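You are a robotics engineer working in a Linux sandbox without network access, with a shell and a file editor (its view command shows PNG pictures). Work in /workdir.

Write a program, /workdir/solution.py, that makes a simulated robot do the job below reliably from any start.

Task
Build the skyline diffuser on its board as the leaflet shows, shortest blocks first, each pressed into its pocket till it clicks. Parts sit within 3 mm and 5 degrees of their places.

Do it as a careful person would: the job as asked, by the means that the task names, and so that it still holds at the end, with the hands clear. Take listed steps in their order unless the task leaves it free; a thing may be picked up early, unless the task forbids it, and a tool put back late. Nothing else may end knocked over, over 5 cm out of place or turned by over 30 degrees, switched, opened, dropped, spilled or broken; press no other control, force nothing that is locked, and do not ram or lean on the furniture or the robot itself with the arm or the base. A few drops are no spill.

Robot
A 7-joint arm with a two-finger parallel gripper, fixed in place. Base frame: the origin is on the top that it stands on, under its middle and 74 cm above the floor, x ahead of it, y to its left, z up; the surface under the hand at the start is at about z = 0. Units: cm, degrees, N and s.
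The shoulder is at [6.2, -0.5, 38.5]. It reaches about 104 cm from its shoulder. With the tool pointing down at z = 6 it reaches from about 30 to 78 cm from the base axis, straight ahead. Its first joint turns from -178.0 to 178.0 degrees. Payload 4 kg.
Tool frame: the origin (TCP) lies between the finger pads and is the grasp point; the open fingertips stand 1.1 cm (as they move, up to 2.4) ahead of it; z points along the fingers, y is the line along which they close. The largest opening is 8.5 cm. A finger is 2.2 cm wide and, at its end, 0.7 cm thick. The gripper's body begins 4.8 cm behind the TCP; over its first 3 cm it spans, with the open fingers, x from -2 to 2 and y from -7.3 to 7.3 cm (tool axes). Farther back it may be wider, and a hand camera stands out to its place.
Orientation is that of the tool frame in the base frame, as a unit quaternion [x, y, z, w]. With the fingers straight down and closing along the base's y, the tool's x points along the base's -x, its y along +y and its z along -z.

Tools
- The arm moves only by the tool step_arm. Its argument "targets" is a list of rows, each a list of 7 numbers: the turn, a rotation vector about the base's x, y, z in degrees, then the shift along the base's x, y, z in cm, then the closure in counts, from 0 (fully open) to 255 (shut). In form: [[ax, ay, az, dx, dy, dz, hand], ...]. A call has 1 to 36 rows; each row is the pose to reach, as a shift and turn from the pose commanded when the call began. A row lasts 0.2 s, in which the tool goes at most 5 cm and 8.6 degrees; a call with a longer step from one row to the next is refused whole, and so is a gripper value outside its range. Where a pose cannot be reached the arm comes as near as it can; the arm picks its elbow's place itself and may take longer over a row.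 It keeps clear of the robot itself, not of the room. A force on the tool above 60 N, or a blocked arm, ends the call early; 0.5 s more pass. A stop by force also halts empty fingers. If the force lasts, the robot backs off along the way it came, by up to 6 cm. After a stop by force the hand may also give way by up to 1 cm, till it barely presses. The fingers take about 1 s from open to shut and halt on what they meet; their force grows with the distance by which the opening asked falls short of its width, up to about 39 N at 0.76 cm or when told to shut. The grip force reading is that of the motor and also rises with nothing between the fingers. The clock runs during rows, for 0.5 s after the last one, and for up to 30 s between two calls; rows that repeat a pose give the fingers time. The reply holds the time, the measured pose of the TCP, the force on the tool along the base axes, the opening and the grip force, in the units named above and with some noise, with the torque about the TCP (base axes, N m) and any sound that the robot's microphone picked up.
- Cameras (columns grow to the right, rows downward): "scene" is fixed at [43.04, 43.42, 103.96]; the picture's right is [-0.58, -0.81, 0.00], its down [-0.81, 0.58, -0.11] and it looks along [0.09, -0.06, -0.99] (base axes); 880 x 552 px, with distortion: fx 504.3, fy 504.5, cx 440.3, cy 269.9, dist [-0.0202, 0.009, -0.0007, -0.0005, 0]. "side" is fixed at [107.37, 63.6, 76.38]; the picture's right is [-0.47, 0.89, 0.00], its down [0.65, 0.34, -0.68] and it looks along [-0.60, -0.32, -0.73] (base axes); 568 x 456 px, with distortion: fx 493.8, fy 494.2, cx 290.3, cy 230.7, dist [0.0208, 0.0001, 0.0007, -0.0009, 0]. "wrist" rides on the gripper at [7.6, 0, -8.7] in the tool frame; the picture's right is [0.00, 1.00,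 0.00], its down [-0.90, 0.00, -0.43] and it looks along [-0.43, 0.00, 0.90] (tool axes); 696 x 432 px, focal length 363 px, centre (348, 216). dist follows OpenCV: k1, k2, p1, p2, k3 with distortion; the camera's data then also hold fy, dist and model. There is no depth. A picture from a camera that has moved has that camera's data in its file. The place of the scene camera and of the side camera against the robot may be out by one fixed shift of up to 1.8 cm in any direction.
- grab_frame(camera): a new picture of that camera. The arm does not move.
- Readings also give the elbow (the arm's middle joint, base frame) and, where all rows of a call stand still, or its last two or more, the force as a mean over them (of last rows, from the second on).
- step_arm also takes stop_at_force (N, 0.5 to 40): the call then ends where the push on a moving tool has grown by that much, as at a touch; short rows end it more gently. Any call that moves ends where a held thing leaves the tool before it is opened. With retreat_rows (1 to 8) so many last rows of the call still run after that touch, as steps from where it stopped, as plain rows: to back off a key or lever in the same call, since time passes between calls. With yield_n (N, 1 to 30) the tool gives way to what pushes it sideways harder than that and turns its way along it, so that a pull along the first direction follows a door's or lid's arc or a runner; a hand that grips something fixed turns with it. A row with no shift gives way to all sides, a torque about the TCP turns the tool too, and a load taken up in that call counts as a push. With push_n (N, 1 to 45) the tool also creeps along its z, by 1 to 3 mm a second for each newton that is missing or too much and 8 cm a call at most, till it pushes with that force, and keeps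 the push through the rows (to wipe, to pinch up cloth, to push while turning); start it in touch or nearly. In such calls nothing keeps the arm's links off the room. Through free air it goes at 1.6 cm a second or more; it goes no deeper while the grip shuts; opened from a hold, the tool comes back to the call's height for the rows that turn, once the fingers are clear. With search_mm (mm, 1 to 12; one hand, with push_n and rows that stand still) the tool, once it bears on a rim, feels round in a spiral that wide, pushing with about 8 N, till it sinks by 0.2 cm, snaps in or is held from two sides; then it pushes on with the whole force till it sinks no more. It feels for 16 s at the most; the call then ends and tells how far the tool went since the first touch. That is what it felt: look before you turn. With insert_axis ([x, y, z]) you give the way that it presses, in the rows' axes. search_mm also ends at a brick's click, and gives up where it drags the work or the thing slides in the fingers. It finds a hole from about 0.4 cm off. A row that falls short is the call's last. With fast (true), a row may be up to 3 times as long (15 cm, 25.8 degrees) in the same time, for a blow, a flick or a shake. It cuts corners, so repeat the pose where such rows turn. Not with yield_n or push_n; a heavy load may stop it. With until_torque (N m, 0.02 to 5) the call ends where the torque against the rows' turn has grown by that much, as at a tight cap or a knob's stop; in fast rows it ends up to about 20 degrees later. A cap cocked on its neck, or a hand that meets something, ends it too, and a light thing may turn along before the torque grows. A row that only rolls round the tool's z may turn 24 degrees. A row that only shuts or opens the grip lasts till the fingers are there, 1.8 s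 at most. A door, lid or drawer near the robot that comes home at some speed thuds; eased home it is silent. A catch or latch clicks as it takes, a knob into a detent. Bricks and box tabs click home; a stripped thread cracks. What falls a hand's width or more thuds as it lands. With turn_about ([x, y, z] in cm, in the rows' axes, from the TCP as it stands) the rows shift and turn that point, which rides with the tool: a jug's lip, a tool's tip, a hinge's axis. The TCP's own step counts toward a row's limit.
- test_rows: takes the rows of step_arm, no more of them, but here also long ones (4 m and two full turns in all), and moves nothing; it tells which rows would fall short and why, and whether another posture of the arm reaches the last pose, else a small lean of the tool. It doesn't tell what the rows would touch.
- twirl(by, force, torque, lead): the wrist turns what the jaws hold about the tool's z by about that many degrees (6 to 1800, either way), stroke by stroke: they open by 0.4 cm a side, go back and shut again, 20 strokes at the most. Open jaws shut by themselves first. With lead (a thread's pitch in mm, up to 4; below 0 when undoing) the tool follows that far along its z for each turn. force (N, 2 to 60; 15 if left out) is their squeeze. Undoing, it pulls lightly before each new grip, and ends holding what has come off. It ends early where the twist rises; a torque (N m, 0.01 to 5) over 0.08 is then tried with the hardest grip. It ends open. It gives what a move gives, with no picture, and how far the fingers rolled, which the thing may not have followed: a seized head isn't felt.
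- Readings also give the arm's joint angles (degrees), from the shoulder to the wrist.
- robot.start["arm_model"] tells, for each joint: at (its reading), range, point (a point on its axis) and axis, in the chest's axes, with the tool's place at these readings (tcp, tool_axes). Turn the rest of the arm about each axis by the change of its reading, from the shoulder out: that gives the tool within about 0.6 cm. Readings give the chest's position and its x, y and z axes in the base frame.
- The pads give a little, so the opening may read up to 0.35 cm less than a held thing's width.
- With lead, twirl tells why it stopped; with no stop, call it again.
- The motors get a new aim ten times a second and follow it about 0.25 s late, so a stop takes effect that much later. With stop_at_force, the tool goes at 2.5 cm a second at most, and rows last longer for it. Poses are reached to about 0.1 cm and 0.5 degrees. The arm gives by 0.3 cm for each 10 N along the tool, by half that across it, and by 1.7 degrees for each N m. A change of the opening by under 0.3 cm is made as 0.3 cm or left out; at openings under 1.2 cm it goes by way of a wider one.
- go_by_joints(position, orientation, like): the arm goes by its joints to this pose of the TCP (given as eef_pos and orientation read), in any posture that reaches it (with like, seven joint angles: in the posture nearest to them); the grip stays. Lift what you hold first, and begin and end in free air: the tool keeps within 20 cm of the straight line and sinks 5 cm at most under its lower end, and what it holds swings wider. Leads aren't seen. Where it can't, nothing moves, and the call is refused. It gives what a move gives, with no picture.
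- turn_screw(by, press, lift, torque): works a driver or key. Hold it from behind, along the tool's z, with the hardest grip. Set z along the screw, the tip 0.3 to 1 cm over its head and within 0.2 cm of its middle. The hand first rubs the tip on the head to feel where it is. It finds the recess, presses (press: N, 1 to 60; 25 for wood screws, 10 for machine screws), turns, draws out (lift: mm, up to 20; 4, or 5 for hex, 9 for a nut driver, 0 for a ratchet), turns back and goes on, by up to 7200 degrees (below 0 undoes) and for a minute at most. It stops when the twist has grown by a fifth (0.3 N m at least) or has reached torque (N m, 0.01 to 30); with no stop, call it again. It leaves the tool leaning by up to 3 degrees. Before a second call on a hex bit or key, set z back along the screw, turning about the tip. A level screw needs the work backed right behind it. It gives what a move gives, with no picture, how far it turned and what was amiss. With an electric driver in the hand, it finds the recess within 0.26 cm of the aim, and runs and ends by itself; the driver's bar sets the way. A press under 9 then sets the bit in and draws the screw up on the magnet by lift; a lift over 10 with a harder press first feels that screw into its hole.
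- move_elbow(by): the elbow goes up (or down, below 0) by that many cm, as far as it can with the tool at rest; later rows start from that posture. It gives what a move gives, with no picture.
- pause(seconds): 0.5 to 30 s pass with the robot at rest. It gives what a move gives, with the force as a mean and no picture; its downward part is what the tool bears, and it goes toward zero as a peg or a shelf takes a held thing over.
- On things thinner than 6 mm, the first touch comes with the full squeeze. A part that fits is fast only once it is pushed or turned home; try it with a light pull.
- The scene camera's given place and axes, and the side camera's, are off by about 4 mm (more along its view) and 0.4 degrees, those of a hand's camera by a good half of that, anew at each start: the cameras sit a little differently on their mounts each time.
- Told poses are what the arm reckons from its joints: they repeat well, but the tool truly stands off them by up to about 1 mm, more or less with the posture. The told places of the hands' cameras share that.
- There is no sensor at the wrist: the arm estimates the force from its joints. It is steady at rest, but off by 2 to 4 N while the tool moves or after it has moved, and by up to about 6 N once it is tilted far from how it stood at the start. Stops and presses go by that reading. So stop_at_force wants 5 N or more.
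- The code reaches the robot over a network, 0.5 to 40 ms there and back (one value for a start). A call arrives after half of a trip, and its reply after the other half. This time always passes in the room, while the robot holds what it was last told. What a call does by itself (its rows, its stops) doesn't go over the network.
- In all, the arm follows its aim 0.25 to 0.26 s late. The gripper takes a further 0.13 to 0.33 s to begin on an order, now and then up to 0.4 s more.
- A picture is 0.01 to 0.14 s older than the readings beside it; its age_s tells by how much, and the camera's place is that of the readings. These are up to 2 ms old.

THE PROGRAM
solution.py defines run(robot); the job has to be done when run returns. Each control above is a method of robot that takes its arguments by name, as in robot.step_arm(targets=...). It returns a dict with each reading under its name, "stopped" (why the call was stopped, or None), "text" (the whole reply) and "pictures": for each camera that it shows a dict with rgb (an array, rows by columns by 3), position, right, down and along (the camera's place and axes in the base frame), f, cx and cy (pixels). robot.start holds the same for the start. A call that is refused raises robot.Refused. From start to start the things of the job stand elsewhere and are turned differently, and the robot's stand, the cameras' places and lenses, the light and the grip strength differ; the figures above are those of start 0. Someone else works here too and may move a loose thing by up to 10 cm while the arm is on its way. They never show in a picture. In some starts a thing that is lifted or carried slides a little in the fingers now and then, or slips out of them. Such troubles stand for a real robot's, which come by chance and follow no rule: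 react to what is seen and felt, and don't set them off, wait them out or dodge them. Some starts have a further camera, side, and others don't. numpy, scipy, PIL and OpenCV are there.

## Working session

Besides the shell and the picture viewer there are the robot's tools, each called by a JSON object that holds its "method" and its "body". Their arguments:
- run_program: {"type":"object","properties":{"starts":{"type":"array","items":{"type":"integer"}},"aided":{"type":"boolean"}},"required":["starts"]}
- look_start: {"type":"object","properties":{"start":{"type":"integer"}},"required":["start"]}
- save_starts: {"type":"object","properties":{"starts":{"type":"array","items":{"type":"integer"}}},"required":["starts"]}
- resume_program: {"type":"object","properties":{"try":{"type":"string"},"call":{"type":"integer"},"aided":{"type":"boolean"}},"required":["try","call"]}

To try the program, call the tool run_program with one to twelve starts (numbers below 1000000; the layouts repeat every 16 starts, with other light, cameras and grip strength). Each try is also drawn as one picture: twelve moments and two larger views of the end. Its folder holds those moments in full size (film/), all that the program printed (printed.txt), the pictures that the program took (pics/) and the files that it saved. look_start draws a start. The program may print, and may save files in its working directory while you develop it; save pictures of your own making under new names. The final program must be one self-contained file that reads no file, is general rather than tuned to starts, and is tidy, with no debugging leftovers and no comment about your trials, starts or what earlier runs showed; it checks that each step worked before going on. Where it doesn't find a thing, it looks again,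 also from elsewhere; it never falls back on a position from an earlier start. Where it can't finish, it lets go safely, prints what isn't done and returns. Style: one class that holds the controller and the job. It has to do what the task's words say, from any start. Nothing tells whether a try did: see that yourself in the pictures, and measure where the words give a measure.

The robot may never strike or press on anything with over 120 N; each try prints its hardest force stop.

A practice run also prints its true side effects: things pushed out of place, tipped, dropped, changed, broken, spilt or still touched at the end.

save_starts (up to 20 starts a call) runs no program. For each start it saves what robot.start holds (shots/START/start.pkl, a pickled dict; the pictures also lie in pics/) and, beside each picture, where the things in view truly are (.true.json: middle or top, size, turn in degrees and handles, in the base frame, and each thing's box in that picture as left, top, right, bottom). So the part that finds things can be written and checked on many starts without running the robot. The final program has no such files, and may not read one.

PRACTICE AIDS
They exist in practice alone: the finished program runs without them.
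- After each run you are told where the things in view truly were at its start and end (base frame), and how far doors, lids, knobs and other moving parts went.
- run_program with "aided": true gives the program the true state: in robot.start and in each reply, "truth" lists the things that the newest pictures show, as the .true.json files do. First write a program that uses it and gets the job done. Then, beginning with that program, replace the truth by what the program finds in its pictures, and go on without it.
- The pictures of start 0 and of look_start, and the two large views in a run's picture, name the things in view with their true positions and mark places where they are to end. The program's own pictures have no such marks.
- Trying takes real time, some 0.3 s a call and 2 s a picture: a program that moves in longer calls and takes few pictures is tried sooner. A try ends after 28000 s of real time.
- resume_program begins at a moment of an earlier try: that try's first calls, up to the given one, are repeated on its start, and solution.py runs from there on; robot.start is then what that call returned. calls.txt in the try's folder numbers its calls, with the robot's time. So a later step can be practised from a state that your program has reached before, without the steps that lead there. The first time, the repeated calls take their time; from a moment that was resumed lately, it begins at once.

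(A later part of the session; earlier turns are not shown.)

```bash
cd /workdir; ls; wc -l src/*; cat mk.sh; cat tail.txt; cat src/1_head.py src/2_robot.py
```

```text
a.txt
b.py
b.txt
base.txt
calls.py
dev.py
dump.py
ed.py
m2.py
main.py
mk.sh
mock.py
mont.py
pics
replay.py
runs
sheets.pkl
shots
snap
solution.py
src
src_v1
src_v2
start0
summ.sh
synth.py
t.py
t1.py
t10.py
t11.py
t12.py
t13.py
t14.py
t15.py
t16.py
t17.py
t18.py
t19.py
t2.py
t20.py
t21.py
t22.py
t3.py
t4.py
t5.py
t6.py
t7.py
t8.py
t9.py
tail.txt
v
  174 src/1_head.py
  286 src/2_robot.py
  418 src/3_see.py
  140 src/4_survey.py
  163 src/5_plan.py
  280 src/6_job.py
 1461 total
#!/bin/bash
cd /workdir; cat src/*.py > main.py
if [ "$1" = final ]; then cp main.py solution.py; else cat main.py tail.txt > solution.py; fi
python -c "import solution" && wc -l solution.py


# ================================================================ development tail (not part of the final program)
import pickle, time, traceback, builtins, sys
_full = []
def print(*a, **k):
    line = ' '.join(map(str, a)); _full.append(line)
    quiet = line.startswith(('PICK', '  PLACE', '  loose', '  held', '  board', '  ->', '  HOME', 'MAP')) or (line.startswith('    [') and line.split(']')[1].split()[0] in ('snap',))
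    if not quiet: builtins.print(line[:260])
np.set_printoptions(suppress=True, precision=2, linewidth=200)
class _Rec:
    def __init__(s, robot):
        s.r = robot; s.start = robot.start; s.Refused = robot.Refused; s.log = []; s.truth = robot.start.get('truth')
    def __getattr__(s, name):
        f = getattr(s.r, name)
        def call(**kw):
            try: r = f(**kw)
            except s.Refused as e:
                s.log.append((name, kw, str(e))); print('REFUSED', name, e); raise
            d = dict(r)
            if name == 'grab_frame':
                s.truth = r.get('truth'); d['pictures'] = {c: {k: v for k, v in p.items() if k != 'rgb'} for c, p in r['pictures'].items()}
            s.log.append((name, kw, d))
            st = r.get('stopped') or ''
            if 'as much as was asked' in st: st = 'touch'
            if st == 'touch' and not r.get('heard'): return r
            if name != 'grab_frame' and (st or r.get('heard') or norm(r['contact_force']) > 19 or 'search_mm' in kw): print(f"    [{len(s.log)}] {'SEARCH ' * ('search_mm' in kw)}{st} {r.get('heard') or ''} F={r['contact_force']} {r.get('the tool went since the first touch') or ''} z={r['eef_pos'][2]}")
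            return r
        return call
def _err(b, k):
    if not b.robot.truth: return ''
    c = carry(k.pose, [(0, 0, HEIGHT[k.colour] / 2)])[0]
    T = [t for t in b.robot.truth if k.colour in t['name']]
    if not T: return 'none'
    t = min(T, key=lambda t: norm(c - t['centre']))
    return f"err {c - t['centre']} tilt {np.degrees(np.arccos(min(1, k.pose[2, 2]))):.1f}/{t['tilt']}"
def _wrap(name, after):
    f = getattr(DiffuserBuilder, name)
    def g(s, *a, **kw):
        t = time.process_time(); r = f(s, *a, **kw); after(s, r, time.process_time() - t, *a, **kw); return r
    setattr(DiffuserBuilder, name, g)
_last = {}
def _tilt(T): return round(np.degrees(np.arccos(np.clip(-T[2, 2], -1, 1))))
_wrap('fit_block', lambda s, r, t, *a, **k: _last.update(block=r))
_wrap('fit_board', lambda s, r, t, *a, **k: _last.update(board=r))
_wrap('find_board', lambda s, r, t: print('BOARD', s.board.pose[:2, 3], np.r_[difference(np.eye(4), s.mount)], round(_last['board'].support, 2), len(r), 't', s.reading['t']))
_wrap('read_leaflet', lambda s, r, t, v: print('MAP', ''.join(s.colours.get((i, j), '-')[0] for i in range(4) for j in range(4)), s.sheet.pose[:2, 3], len(v)))
_wrap('take_stock', lambda s, r, t, v: print('STOCK', len(s.blocks), 'views', len(v), f'cpu {t:.0f}', [(k.colour[0], k.pose[:3, 3].round(1).tolist(), float(round(k.pose[2, 2], 1))) for k in s.in_state('loose') if k.pose[2, 2] < .9 or k.slack is ANY_WAY], 't', s.reading['t']))
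_wrap('choose_pick', lambda s, r, t, b: print('PICK', r and (r[0].colour, r[0].pose[:2, 3], 'tilt', _tilt(r[0].pose @ r[1]), 'lean', _tilt(r[1])), f'cpu {t:.1f} [{len(s.robot.log)}] t', s.reading['t']))
_wrap('choose_place', lambda s, r, t, **k: print('  PLACE', r[1] or (r[0][:3, 3], r[0][2, 2]), f'cpu {t:.1f}'))
_wrap('check_loose', lambda s, r, t, k, v: print(f"  loose {_last['block'].support:.2f}/{_last['block'].seen}", _err(s, k)))
_ch = DiffuserBuilder.check_held
def _check_held(s, view):
    g = s.grip; _ch(s, view); d = np.r_[difference(shift(0, 0, -1) @ inv(g) @ g @ shift(0, 0, 1), shift(0, 0, -1) @ inv(s.grip) @ g @ shift(0, 0, 1))]
    print(f"  held {_last['block'].support:.2f}/{_last['block'].seen} moved {d[[0,1,2,4]]}", _err(s, s.held))
DiffuserBuilder.check_held = _check_held
_cb = DiffuserBuilder.check_board
def _check_board(s, view):
    p = s.board.pose
    try: _cb(s, view)
    finally: print(f"  board {_last['board'].support:.2f}/{_last['board'].seen} moved {np.r_[difference(p, s.board.pose)][[0, 1, 5]]}")
DiffuserBuilder.check_board = _check_board
_lg = DiffuserBuilder.let_go
def _let_go(s, state):
    k = s.held
    if state == 'set': print('  ->', state, 'z', round(k.pose[2, 3], 2))
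    _lg(s, state)
DiffuserBuilder.let_go = _let_go
_wrap('press_home', lambda s, r, t, k, T: print('  HOME' if s.clicked else '  NO CLICK', k.cell))
_wrap('choose_drag', lambda s, r, t, k: print('DRAG', k.colour, k.pose[:3, 3], _tilt(r[0]), r[1], len(s.robot.log)))
_wrap('inspect', lambda s, r, t, c, v, p: print('INSPECT', c, p, s.missing(c), len(s.robot.log)))
def run(robot):
    rec = _Rec(robot); b = DiffuserBuilder(rec)
    try: b.build()
    except Exception: traceback.print_exc(file=__import__('sys').stdout)
    pass
    print('END t', b.reading['t'], 'calls', len(rec.log), 'seated', len(b.in_state('seated')))
    open('full.txt', 'w').write('\n'.join(_full))
    pickle.dump((dict(robot.start), rec.log), open('log.pkl', 'wb'))
"""Builds the skyline diffuser: every block goes into the pocket that the leaflet's map gives it.

The wrist camera is calibrated on the board. Board, leaflet and blocks are found by their colours
and then fitted by their edges. Grips and ways are planned against a box model of hand and table.
Units are cm, degrees and N; a pose is a 4x4 matrix, and a box is a pair (pose, half sizes).
"""
import itertools
from types import SimpleNamespace as Record

import cv2
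import numpy as np
from numpy.linalg import inv, norm
from scipy.optimize import linear_sum_assignment
from scipy.spatial.transform import Rotation

# The kit. A block's frame lies under the middle of its foot; the board's has y away from the label.
HEIGHT = {"yellow": 3.5, "teal": 6.0, "red": 8.5, "black": 11.0}
COUNT = {"yellow": 4, "teal": 3, "red": 4, "black": 4}
HALF, FOOT_HALF, FOOT = 1.9, 1.62, 1.1
BOARD_X, BOARD_Y, BOARD_TOP = 9.4, 10.2, 4.4
POCKET_HALF, POCKET_LIP, POCKET_FLOOR = 1.69, 4.2, 3.3
POCKETS = {(row, col): (4.0 * col - 6.0, 6.8 - 4.0 * row)
           for row in range(4) for col in range(4) if (row, col) != (1, 2)}
LABEL_X, LABEL_Y = (-7.0, 7.0), (-9.6, -8.0)
SHEET_HALF, SHEET_LENGTH, SHEET_LEAN = 21.1, 30.7, 60.0
MAP_MIDDLE, MAP_SCALE = (12.75, 6.6), 0.515

# The robot.
DOWN = np.diag([-1.0, 1.0, -1.0, 1.0])
PLATE = (-10.0, 11.9), (-13.5, 22.0), (0.0, 10.3)
JOINT_LOW = np.array([-170.0, 2.0, -170.0, 14.0, -160.0, -110.0, -160.0])
JOINT_HIGH = np.array([170.0, 115.0, 170.0, 141.0, 160.0, 110.0, 160.0])
FULL_GAP, WIDE_GAP, NARROW_GAP, GRIP_GAP = 8.5, 5.4, 4.6, 2 * HALF
GUARD_FORCE = 9.0
GIVE_OUT, GIVE_UP = 0.015, 0.056  # cm by which the arm gives for each N from below
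AGILITY = 0.05  # the least singular value of the Jacobian that the arm should keep
PATIENCE = 36
REGRIP = 3.0  # what a further grip costs; a lean of 40 degrees costs 1
DEAD_END = 40.0  # what it costs to put a block down where no way on is known

# How far a fitted pose may be expected to change: three shifts and three turns.
ON_TABLE = np.array([1.0, 1.0, 0.03, 0.05, 0.05, 10.0])
IN_HAND = np.array([0.6, 0.08, 0.6, 0.02, 6.0, 0.02])
ACROSS_PADS = np.array([0.6, 0.08, 0.6, 0.02, 0.02, 0.02])
ANY_WAY = np.array([1.0, 1.0, 1.0, 10.0, 10.0, 10.0])
ON_MOUNT = np.array([0.3, 0.3, 0.6, 0.4, 0.4, 0.4])


def turn(axis, degrees):
    angle = np.radians(np.asarray(degrees, float))
    i, j = {"x": (1, 2), "y": (2, 0), "z": (0, 1)}[axis]
    pose = np.tile(np.eye(4), angle.shape + (1, 1))
    pose[..., i, i] = pose[..., j, j] = np.cos(angle)
    pose[..., j, i], pose[..., i, j] = np.sin(angle), -np.sin(angle)
    return pose


QUARTERS = turn("z", np.arange(0, 360, 90))


def shift(x, y, z):
    offset = np.stack(np.broadcast_arrays(x, y, z), -1)
    pose = np.tile(np.eye(4), offset.shape[:-1] + (1, 1))
    pose[..., :3, 3] = offset
    return pose


def twist(change):
    """The pose for three shifts and a rotation vector."""
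    pose = shift(change[..., 0], change[..., 1], change[..., 2])
    pose[..., :3, :3] = Rotation.from_rotvec(change[..., 3:], degrees=True).as_matrix()
    return pose


def difference(start, end):
    """Shift and rotation vector from one pose to another, in the base's axes."""
    rotation = Rotation.from_matrix(end[:3, :3] @ start[:3, :3].T)
    return end[:3, 3] - start[:3, 3], rotation.as_rotvec(degrees=True)


def carry(pose, points):
    return np.asarray(points, float) @ np.swapaxes(pose[..., :3, :3], -1, -2) + pose[..., None, :3, 3]


def grid(*axes):
    return np.array(list(itertools.product(*axes)), float)


def ramp(value, width):
    return np.clip(0.5 + value / width, 0, 1)


def box(frame, xs, ys, zs):
    ends = np.array([xs, ys, zs], float)
    return frame @ shift(*ends.mean(1)), np.abs(ends[:, 1] - ends[:, 0]) / 2


def grown(boxes, margin):
    return [(pose, half + margin) for pose, half in boxes]


def corners(solid):
    return carry(solid[0], grid(*[(-1, 1)] * 3) * solid[1])


def distance_to(points, boxes):
    """Distances from points (..., 3) to boxes, as (..., box)."""
    poses, halves = map(np.array, zip(*boxes))
    axes = poses[:, :3, :3].transpose(1, 0, 2).reshape(3, -1)
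    origins = np.einsum("ki,kij->kj", poses[:, :3, 3], poses[:, :3, :3])
    local = (points @ axes).reshape(points.shape[:-1] + (-1, 3)) - origins
    return norm(np.maximum(np.abs(local) - halves, 0), axis=-1)


def clearance(frames, parts, obstacles, enough=1.0):
    """For each frame, the least gap between its boxes and the obstacles (by separating axes)."""
    part_poses, part_halves = map(np.array, zip(*parts))
    poses, halves = map(np.array, zip(*obstacles))
    least = np.full(len(frames), float(enough))
    for first in range(0, len(frames), 500):
        placed = frames[first:first + 500, None] @ part_poses
        apart = distance_to(placed[..., :3, 3], obstacles) - norm(part_halves, axis=1)[:, None]
        n, m, k = np.nonzero(apart < enough)
        relative = inv(poses)[k] @ placed[n, m]
        own = relative[:, :3, :3].transpose(0, 2, 1)
        other = np.broadcast_to(np.eye(3), own.shape)
        axes = np.concatenate([other, own, np.cross(other[:, :, None], own[:, None]).reshape(-1, 9, 3)], 1)
        length = norm(axes, axis=2)
        gaps = (np.abs(axes @ relative[:, :3, 3:]) - np.abs(axes) @ halves[k][:, :, None]
                - np.abs(axes @ relative[:, :3, :3]) @ part_halves[m][:, :, None])[..., 0]
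        gaps = np.where(length > 1e-3, gaps / np.maximum(length, 1e-3), -np.inf)
        np.minimum.at(least, first + n, gaps.max(1))
    return least


def hidden(eye, points, boxes):
    """Which points the boxes hide from the eye."""
    poses, halves = map(np.array, zip(*boxes))
    start = carry(inv(poses), [eye])
    ray = carry(inv(poses), points) - start
    ray[np.abs(ray) < 1e-9] = 1e-9
    low, high = (-halves[:, None] - start) / ray, (halves[:, None] - start) / ray
    enter, leave = np.minimum(low, high).max(2), np.maximum(low, high).min(2)
    return ((enter < leave) & (enter < 1) & (leave > 0)).any(0)


def sample(image, pixels):
    """Image values at pixels (rows, columns, 2); zero outside."""
    pixels = np.clip(pixels, -9999, 9999).astype(np.float32)
    return np.concatenate([cv2.remap(image, pixels[i:i + 30000], None, cv2.INTER_LINEAR)
                           for i in range(0, len(pixels), 30000)])


def edges_of(solid, paint, spacing=0.35):
    """Points along a box's edges, with each edge's direction and its faces' normals, scaled by their widths."""
    pose, half = solid
    axes, found = pose[:3, :3].T, []
    flat = half[2] == 0
    for i, j, k in ((0, 1, 2), (1, 0, 2)) + (() if flat else ((2, 0, 1),)):
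        steps = np.linspace(0.35 - half[i], half[i] - 0.35, max(2, int(2 * half[i] / spacing)))
        for a, b in itertools.product((-1, 1), (1,) if flat else (-1, 1)):
            points = pose[:3, 3] + steps[:, None] * axes[i] + a * half[j] * axes[j] + b * half[k] * axes[k]
            found.append(Record(points=points, along=axes[i], middle=pose[:3, 3], paint=paint,
                                faces=np.array([-2 * half[j] * axes[k] if flat else 2 * a * half[k] * axes[j],
                                                2 * b * half[j] * axes[k]])))
    return found


def patch(paint, points, weight, normal=(0, 0, 1)):
    """Surface points that speak for a pose (against it, with a weight below 0) where they show a paint."""
    return Record(paint=paint, points=points, weights=np.full(len(points), weight / len(points)),
                  normals=np.tile(np.array(normal, float), (len(points), 1)))


class DiffuserBuilder:
    """The robot's controller and the job. A step that goes wrong raises RuntimeError and is planned anew."""

    def __init__(self, robot):
        self.robot = robot
        self.reading = robot.start
        self.closure = 0
        self.clicked = self.popped = False
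        self.random = np.random.default_rng(0)
        arm = robot.start["arm_model"]
        points = np.array(arm["point"] + [arm["tcp"]]) + robot.start["chest position"]
        self.shoulder = np.array([*points[0, :2], points[1, 2]])
        self.links = norm(points[[3, 5, 7]] - points[[1, 3, 5]], axis=1)
        self.lens = inv(self.tool) @ self.camera_pose(robot.start["pictures"]["wrist"])
        self.mount = np.eye(4)
        self.wood = None
        self.board = self.sheet = self.held = self.grip = None
        self.blocks = []
        self.colours = {}
        self.table_points = [(0.0, 0.0)]
        self.attempted, self.failed_poses = None, []
        self.doubtful, self.jammed = [], []

    # ---------------------------------------------------------------- the arm and the hand

    @property
    def tool(self):
        pose = shift(*self.reading["eef_pos"])
        pose[:3, :3] = Rotation.from_quat(self.reading["orientation"]).as_matrix()
        return pose

    @property
    def joints(self):
        return np.array(self.reading["joint angles"])

    def bearing(self, point):
        return np.degrees(np.arctan2(point[..., 1] - self.shoulder[1], point[..., 0] - self.shoulder[0]))

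    def chain(self, joints):
        """For each posture, the frames of the seven joints; the last lies at the TCP."""
        frames = [shift(*self.shoulder) @ turn("z", joints[:, 0])]
        for i, link in enumerate(self.links):
            frames.append(frames[-1] @ turn("y", joints[:, 2 * i + 1]))
            frames.append(frames[-1] @ shift(0, 0, link) @ turn("z", -joints[:, 2 * i + 2]))
        return np.stack(frames, 1)

    def forward(self, joints):
        return self.chain(joints)[:, -1] @ turn("z", 180)

    def jacobian(self, joints):
        """How the tool shifts, in metres, and turns for a radian about each joint's axis."""
        frames = self.chain(joints)
        axes = np.where(np.arange(7)[:, None] % 2, frames[..., :3, 1], frames[..., :3, 2])
        levers = (frames[:, -1:, :3, 3] - frames[..., :3, 3]) / 100
        return np.concatenate([np.cross(axes, levers), axes], 2).transpose(0, 2, 1)

    def agility(self, joints):
        return np.linalg.svd(self.jacobian(joints), compute_uv=False)[:, -1]

    def inverse(self, poses, near=None):
        """Joint angles with the elbow up, and whether they lie well within the arm's limits."""
        upper, fore, hand = self.links
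        wrist = poses[:, :3, 3] - hand * poses[:, :3, 2]
        out, up = norm((wrist - self.shoulder)[:, :2], axis=1), wrist[:, 2] - self.shoulder[2]
        bend = np.arccos(np.clip((out ** 2 + up ** 2 - upper ** 2 - fore ** 2) / (2 * upper * fore), -1, 1))
        lean = np.degrees(np.arctan2(out, up) - np.arctan2(fore * np.sin(bend), upper + fore * np.cos(bend)))
        swing, bend = self.bearing(wrist), np.degrees(bend)
        rest = turn("y", -lean - bend) @ turn("z", -swing) @ poses @ turn("z", 180)
        pitch = np.degrees(np.arccos(np.clip(rest[:, 2, 2], -1, 1)))
        roll = np.where(pitch < 3, 0, np.degrees(np.arctan2(rest[:, 1, 2], rest[:, 0, 2])))
        spin = np.degrees(np.arctan2(rest[:, 1, 0] - rest[:, 0, 1], rest[:, 0, 0] + rest[:, 1, 1])) - roll
        both = np.array([[swing, lean, 0 * lean, bend, flip - roll, sign * pitch, flip - spin]
                         for flip, sign in ((0, 1), (180, -1))]).transpose(0, 2, 1)
        both = (both + 180) % 360 - 180
        fits = ((both >= JOINT_LOW) & (both <= JOINT_HIGH)).all(2)
        if near is None:
            pick = np.argmin(np.abs(both[..., 4]) + 0.5 * np.abs(both[..., 6]) + 1000 * ~fits, axis=0)
        else:
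            pick = np.argmin(np.abs(both - near).sum(2), axis=0)
        every = np.arange(len(poses))
        return both[pick, every], fits[pick, every]

    @staticmethod
    def fingertip(gap):
        """How far the fingertips stand ahead of the TCP; they swing forward as they close."""
        return np.sqrt(5.75 ** 2 - (gap / 2 - 0.57) ** 2) - 3.3

    def finger_boxes(self, gap):
        half, tip = gap / 2, self.fingertip(gap)
        parts = [(1.1, half, half + 0.75, tip - 3.75, tip),
                 (1.0, half, half + 1.45, tip - 3.75, tip - 0.6),
                 (1.4, half, half + 2.4, tip - 5.0, tip - 3.6),
                 (1.4, half, half + 3.5, tip - 7.0, tip - 4.2),
                 (2.0, half, half + 1.4, -8.5, tip - 5.2),
                 (1.4, 3.0, max(7.1, half + 3.3), -9.8, tip - 7.0)]
        boxes = [box(np.eye(4), (-x, x), (side * y0, side * y1), (z0, z1))
                 for x, y0, y1, z0, z1 in parts for side in (-1, 1)]
        return boxes + [box(np.eye(4), (-2.0, 2.0), (-4.3, 4.3), (-10.5, -4.8))]

    def hand_boxes(self, gap):
        """Fingers, then the gripper's body, the box at its back, both cameras and the wrist."""
        parts = [((-3.8, 3.8), 3.8, (-27.0, -10.3)), ((-5.6, -3.2), 1.9, (-12.5, -8.4)),
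                 ((3.8, 10.3), 1.6, (-13.0, -8.2)), ((3.8, 8.2), 4.9, (-17.4, -14.0)),
                 ((-5.5, 5.5), 5.5, (-36.5, -26.0))]
        return self.finger_boxes(gap) + grown([box(np.eye(4), xs, (-y, y), zs) for xs, y, zs in parts], 0.3)

    def take_reading(self, reply):
        self.reading = reply
        heard = str(reply.get("heard", ""))
        self.clicked |= "snap" in heard
        self.popped |= "pop" in heard
        if self.held:
            self.held.pose = self.tool @ inv(self.grip)
            if reply["finger_gap"] < GRIP_GAP - 0.6 or "left the" in (reply["stopped"] or ""):
                colour, self.held = self.held.colour, None
                self.blocks = [block for block in self.blocks if block.state != "held"]
                raise RuntimeError(f"the {colour} block slipped out of the fingers")

    def step(self, rows, **options):
        targets = [[*map(float, row), self.closure] for row in rows]
        self.take_reading(self.robot.step_arm(targets=targets, **options))

    def move(self, goal, guard=None):
        """Moves the tool in a straight line. Returns False if it met something on the way."""
        offset, rotation = difference(self.tool, goal)
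        count = int(np.clip(np.ceil(max(norm(offset) / (0.5 if guard else 2.5), norm(rotation) / 5)), 1, 35))
        rows = [np.r_[rotation, offset] * min(1, i / count) for i in range(1, count + 2)]
        self.step(rows, **({"stop_at_force": guard} if guard else {}))
        offset, rotation = difference(self.tool, goal)
        return not self.reading["stopped"] and norm(offset) < 0.5 and norm(rotation) < 2

    def reach(self, goal, guard=GUARD_FORCE):
        if not self.move(goal, guard):
            raise RuntimeError(f"the hand stopped short of its goal: {self.reading['stopped']}")

    def settle(self, goal):
        """Takes out what a move has left of the way to the goal."""
        for _ in range(2):
            offset, rotation = difference(self.tool, goal)
            if norm(offset) > 0.05 or norm(rotation) > 0.2:
                self.move(goal)

    def rise(self, by):
        """Goes straight up, as far as the arm reaches."""
        steps = shift(0, 0, np.linspace(0, by, 9)) @ self.tool
        bends = self.inverse(steps)[0][:, 3]
        self.move(steps[max(1, np.argmin(np.r_[bends[1:] > 8, False]))])

    def press(self, force):
        """Presses straight down with about that force, by aiming past the touch by what the arm gives, and lets off."""
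        start = self.tool[:3, 3]
        stroke = -force * turn("z", self.bearing(start))[:3, :3] @ (GIVE_OUT, 0, GIVE_UP)
        self.step([np.r_[0, 0, 0, stroke * min(1, i / 7)] for i in range(1, 11)])
        if not self.reading["stopped"]:
            back = self.tool[:3, 3] - start - stroke
            self.step([np.r_[0, 0, 0, back * min(1, i / 3)] for i in range(1, 5)])

    def set_gap(self, gap):
        self.closure = 255 if gap == 0 else int(np.clip(round((8.52 - gap) / 0.0334), 0, 255))
        self.step(np.zeros((3, 6)))

    def follow(self, postures):
        """Goes from posture to posture by the joints or, where the arm declines that, in short straight moves."""
        for posture, pose in zip(postures, self.forward(postures)):
            try:
                orientation = Rotation.from_matrix(pose[:3, :3]).as_quat()
                self.take_reading(self.robot.go_by_joints(position=pose[:3, 3].tolist(),
                                                          orientation=orientation.tolist(), like=posture.tolist()))
            except self.robot.Refused:
                for between in self.forward(np.linspace(self.joints, posture, 4))[1:]:
                    self.reach(between, guard=None)
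            if self.reading["stopped"]:
                raise RuntimeError(f"the arm was stopped on its way: {self.reading['stopped']}")

    def ways(self, start, end, count):
        """Lists of so many postures from start to end. Few keep the TCP on a line and lead the wrist round its
        singularity; many make a random detour."""
        ends = self.forward(np.array([start, end]))[:, :3, 3]
        half = start[5] / (start[5] - end[5]) if start[5] * end[5] < 0 else 0.5
        middle = start + half * (end - start)
        detours = grid([0], [0], [0], [0], np.array([0, -0.5, -1]) * middle[4], [0, 25, -25], [0])
        if count > 5:
            detours = self.random.normal(size=(60, 7)) * np.outer(np.linspace(0.3, 1, 60), (40, 25, 0, 30, 60, 50, 0))
        for detour in detours if count > 2 else detours[:1]:
            knots = np.c_[[start, middle + detour, end], [ends[0], ends[0] + half * (ends[1] - ends[0]), ends[1]]]
            knots = np.array([np.interp(np.linspace(0, 2, count), range(3), column) for column in knots.T]).T
            postures, line = knots[:, :7], knots[:, 7:]
            for _ in range(6 if 2 < count <= 5 else 0):
                miss = (line - self.forward(postures)[:, :3, 3]) / 100
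                steps = np.linalg.pinv(self.jacobian(postures)[:, :3, [0, 1, 3]], 0.1) @ miss[..., None]
                postures[:, [0, 1, 3]] += np.clip(np.degrees(steps[..., 0]), -12, 12)
            if (postures[1:] > JOINT_LOW - 4).all() and (postures[1:] < JOINT_HIGH + 4).all():
                yield postures

    def is_free(self, postures, parts, obstacles):
        """Whether the arm can pass through these postures with the tool near straight lines and its parts clear."""
        path = np.linspace(postures[:-1], postures[1:], 25, axis=1).reshape(-1, 7)
        poses, agility = self.forward(path), self.agility(path)
        points = poses[:, :3, 3].reshape(-1, 25, 3)
        stray = points - np.linspace(points[:, 0], points[:, -1], 25, axis=1)
        if (norm(stray, axis=2).max() > 8 or stray[..., 2].min() < -3.5
                or agility.min() < min(AGILITY, agility[0], agility[-1]) - 0.002):
            return False
        room = clearance(poses, parts, self.room_boxes())
        return room.min() > min(room[0], room[-1]) - 0.2 and clearance(poses, parts, obstacles).min() > 0.9

    def plan_way(self, goal, posture):
        """How far to lift the tool and the goal so as to pass over all that may stand on the table, and the way."""
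        parts = self.hand_boxes(self.reading["finger_gap"]) + self.load_boxes(np.eye(4))
        obstacles = self.kit_boxes() + [box(np.eye(4), (-200, 200), (-200, 200), (0, max(HEIGHT.values())))]
        ends = np.array([self.tool, goal])
        lowest = np.array([min(corners((end @ pose, half))[:, 2].min() for pose, half in parts) for end in ends])
        for count, highest in ((2, 18), (3, 19), (5, 28), (7, 42)):
            for level in np.arange(12.5, highest, 1.5 if count == 2 else 3):
                lifts = np.maximum(level - lowest, 0)
                lifted = shift(0, 0, lifts) @ ends
                joints, fits = self.inverse(lifted, np.array([self.joints, posture]))
                start = joints[0] if lifts[0] > 0.3 else self.joints
                if fits[1] and start[3] > 8 and clearance(lifted, parts, obstacles).min() > 0.9:
                    for postures in self.ways(start, joints[1], count):
                        if self.is_free(postures, parts, obstacles):
                            return lifts, postures[1:]
        raise RuntimeError("there is no free way for the arm")

    def travel(self, goal):
        """Goes up, across and to the goal or straight above it."""
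        posture = self.inverse(goal[None])[0][0]
        for _ in range(3):
            lifts, postures = self.plan_way(goal, posture)
            if lifts[0] <= 0.3:
                break
            self.reach(shift(0, 0, lifts[0]) @ self.tool, guard=None)
        self.follow(postures)
        self.move(shift(0, 0, lifts[1]) @ goal)

    # ---------------------------------------------------------------- the model of the table

    def seat(self, cell):
        return self.board.pose @ shift(*POCKETS[cell], POCKET_FLOOR)

    def in_state(self, *states):
        return [block for block in self.blocks if block.state in states]

    def set_board(self, pose):
        self.board.pose = pose
        for block in self.in_state("set", "seated"):
            block.pose = self.seat(block.cell)

    @staticmethod
    def block_boxes(colour, pose):
        """The painted body and the bare foot."""
        return [box(pose, (-HALF, HALF), (-HALF, HALF), (FOOT, HEIGHT[colour])),
                box(pose, (-FOOT_HALF, FOOT_HALF), (-FOOT_HALF, FOOT_HALF), (0, FOOT))]

    def board_box(self, top=BOARD_TOP):
        return box(self.board.pose, (-BOARD_X, BOARD_X), (-BOARD_Y, BOARD_Y), (0, top))

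    def sheet_box(self):
        return box(self.sheet.pose @ turn("x", SHEET_LEAN), (-SHEET_HALF, SHEET_HALF), (0, SHEET_LENGTH), (-6, 0))

    def room_boxes(self):
        """The robot's stand, the leaflet, and all that lies behind the leaflet, where a wall may be."""
        boxes = [box(np.eye(4), *PLATE), box(shift(*self.shoulder[:2], 0), (-7, 7), (-7, 7), (0, 48))]
        if self.sheet:
            boxes += grown([self.sheet_box()], 0.8)
            depth = SHEET_LENGTH * np.cos(np.radians(SHEET_LEAN))
            boxes.append(box(self.sheet.pose, (-45, 45), (depth + 2, depth + 60), (0, 150)))
        return boxes

    def boxes_of(self, states, without, margin):
        return [part for block in self.in_state(*states) if not any(block is other for other in without)
                for part in grown(self.block_boxes(block.colour, block.pose), margin)]

    def loose_boxes(self, *without):
        return self.boxes_of(["loose"], without, 0.25)

    def load_boxes(self, tool):
        """The held block, if there is one, with the tool at that pose."""
        return self.block_boxes(self.held.colour, tool @ inv(self.grip)) if self.held else []

    def kit_boxes(self, *without):
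        table = [box(np.eye(4), (-200, 200), (-200, 200), (-20, 0.2))] + grown([self.board_box()], 0.15)
        return table + self.loose_boxes(*without) + self.boxes_of(["set", "seated"], without, 0.12)

    def obstacles(self, *without):
        return self.room_boxes() + self.kit_boxes(*without)
```

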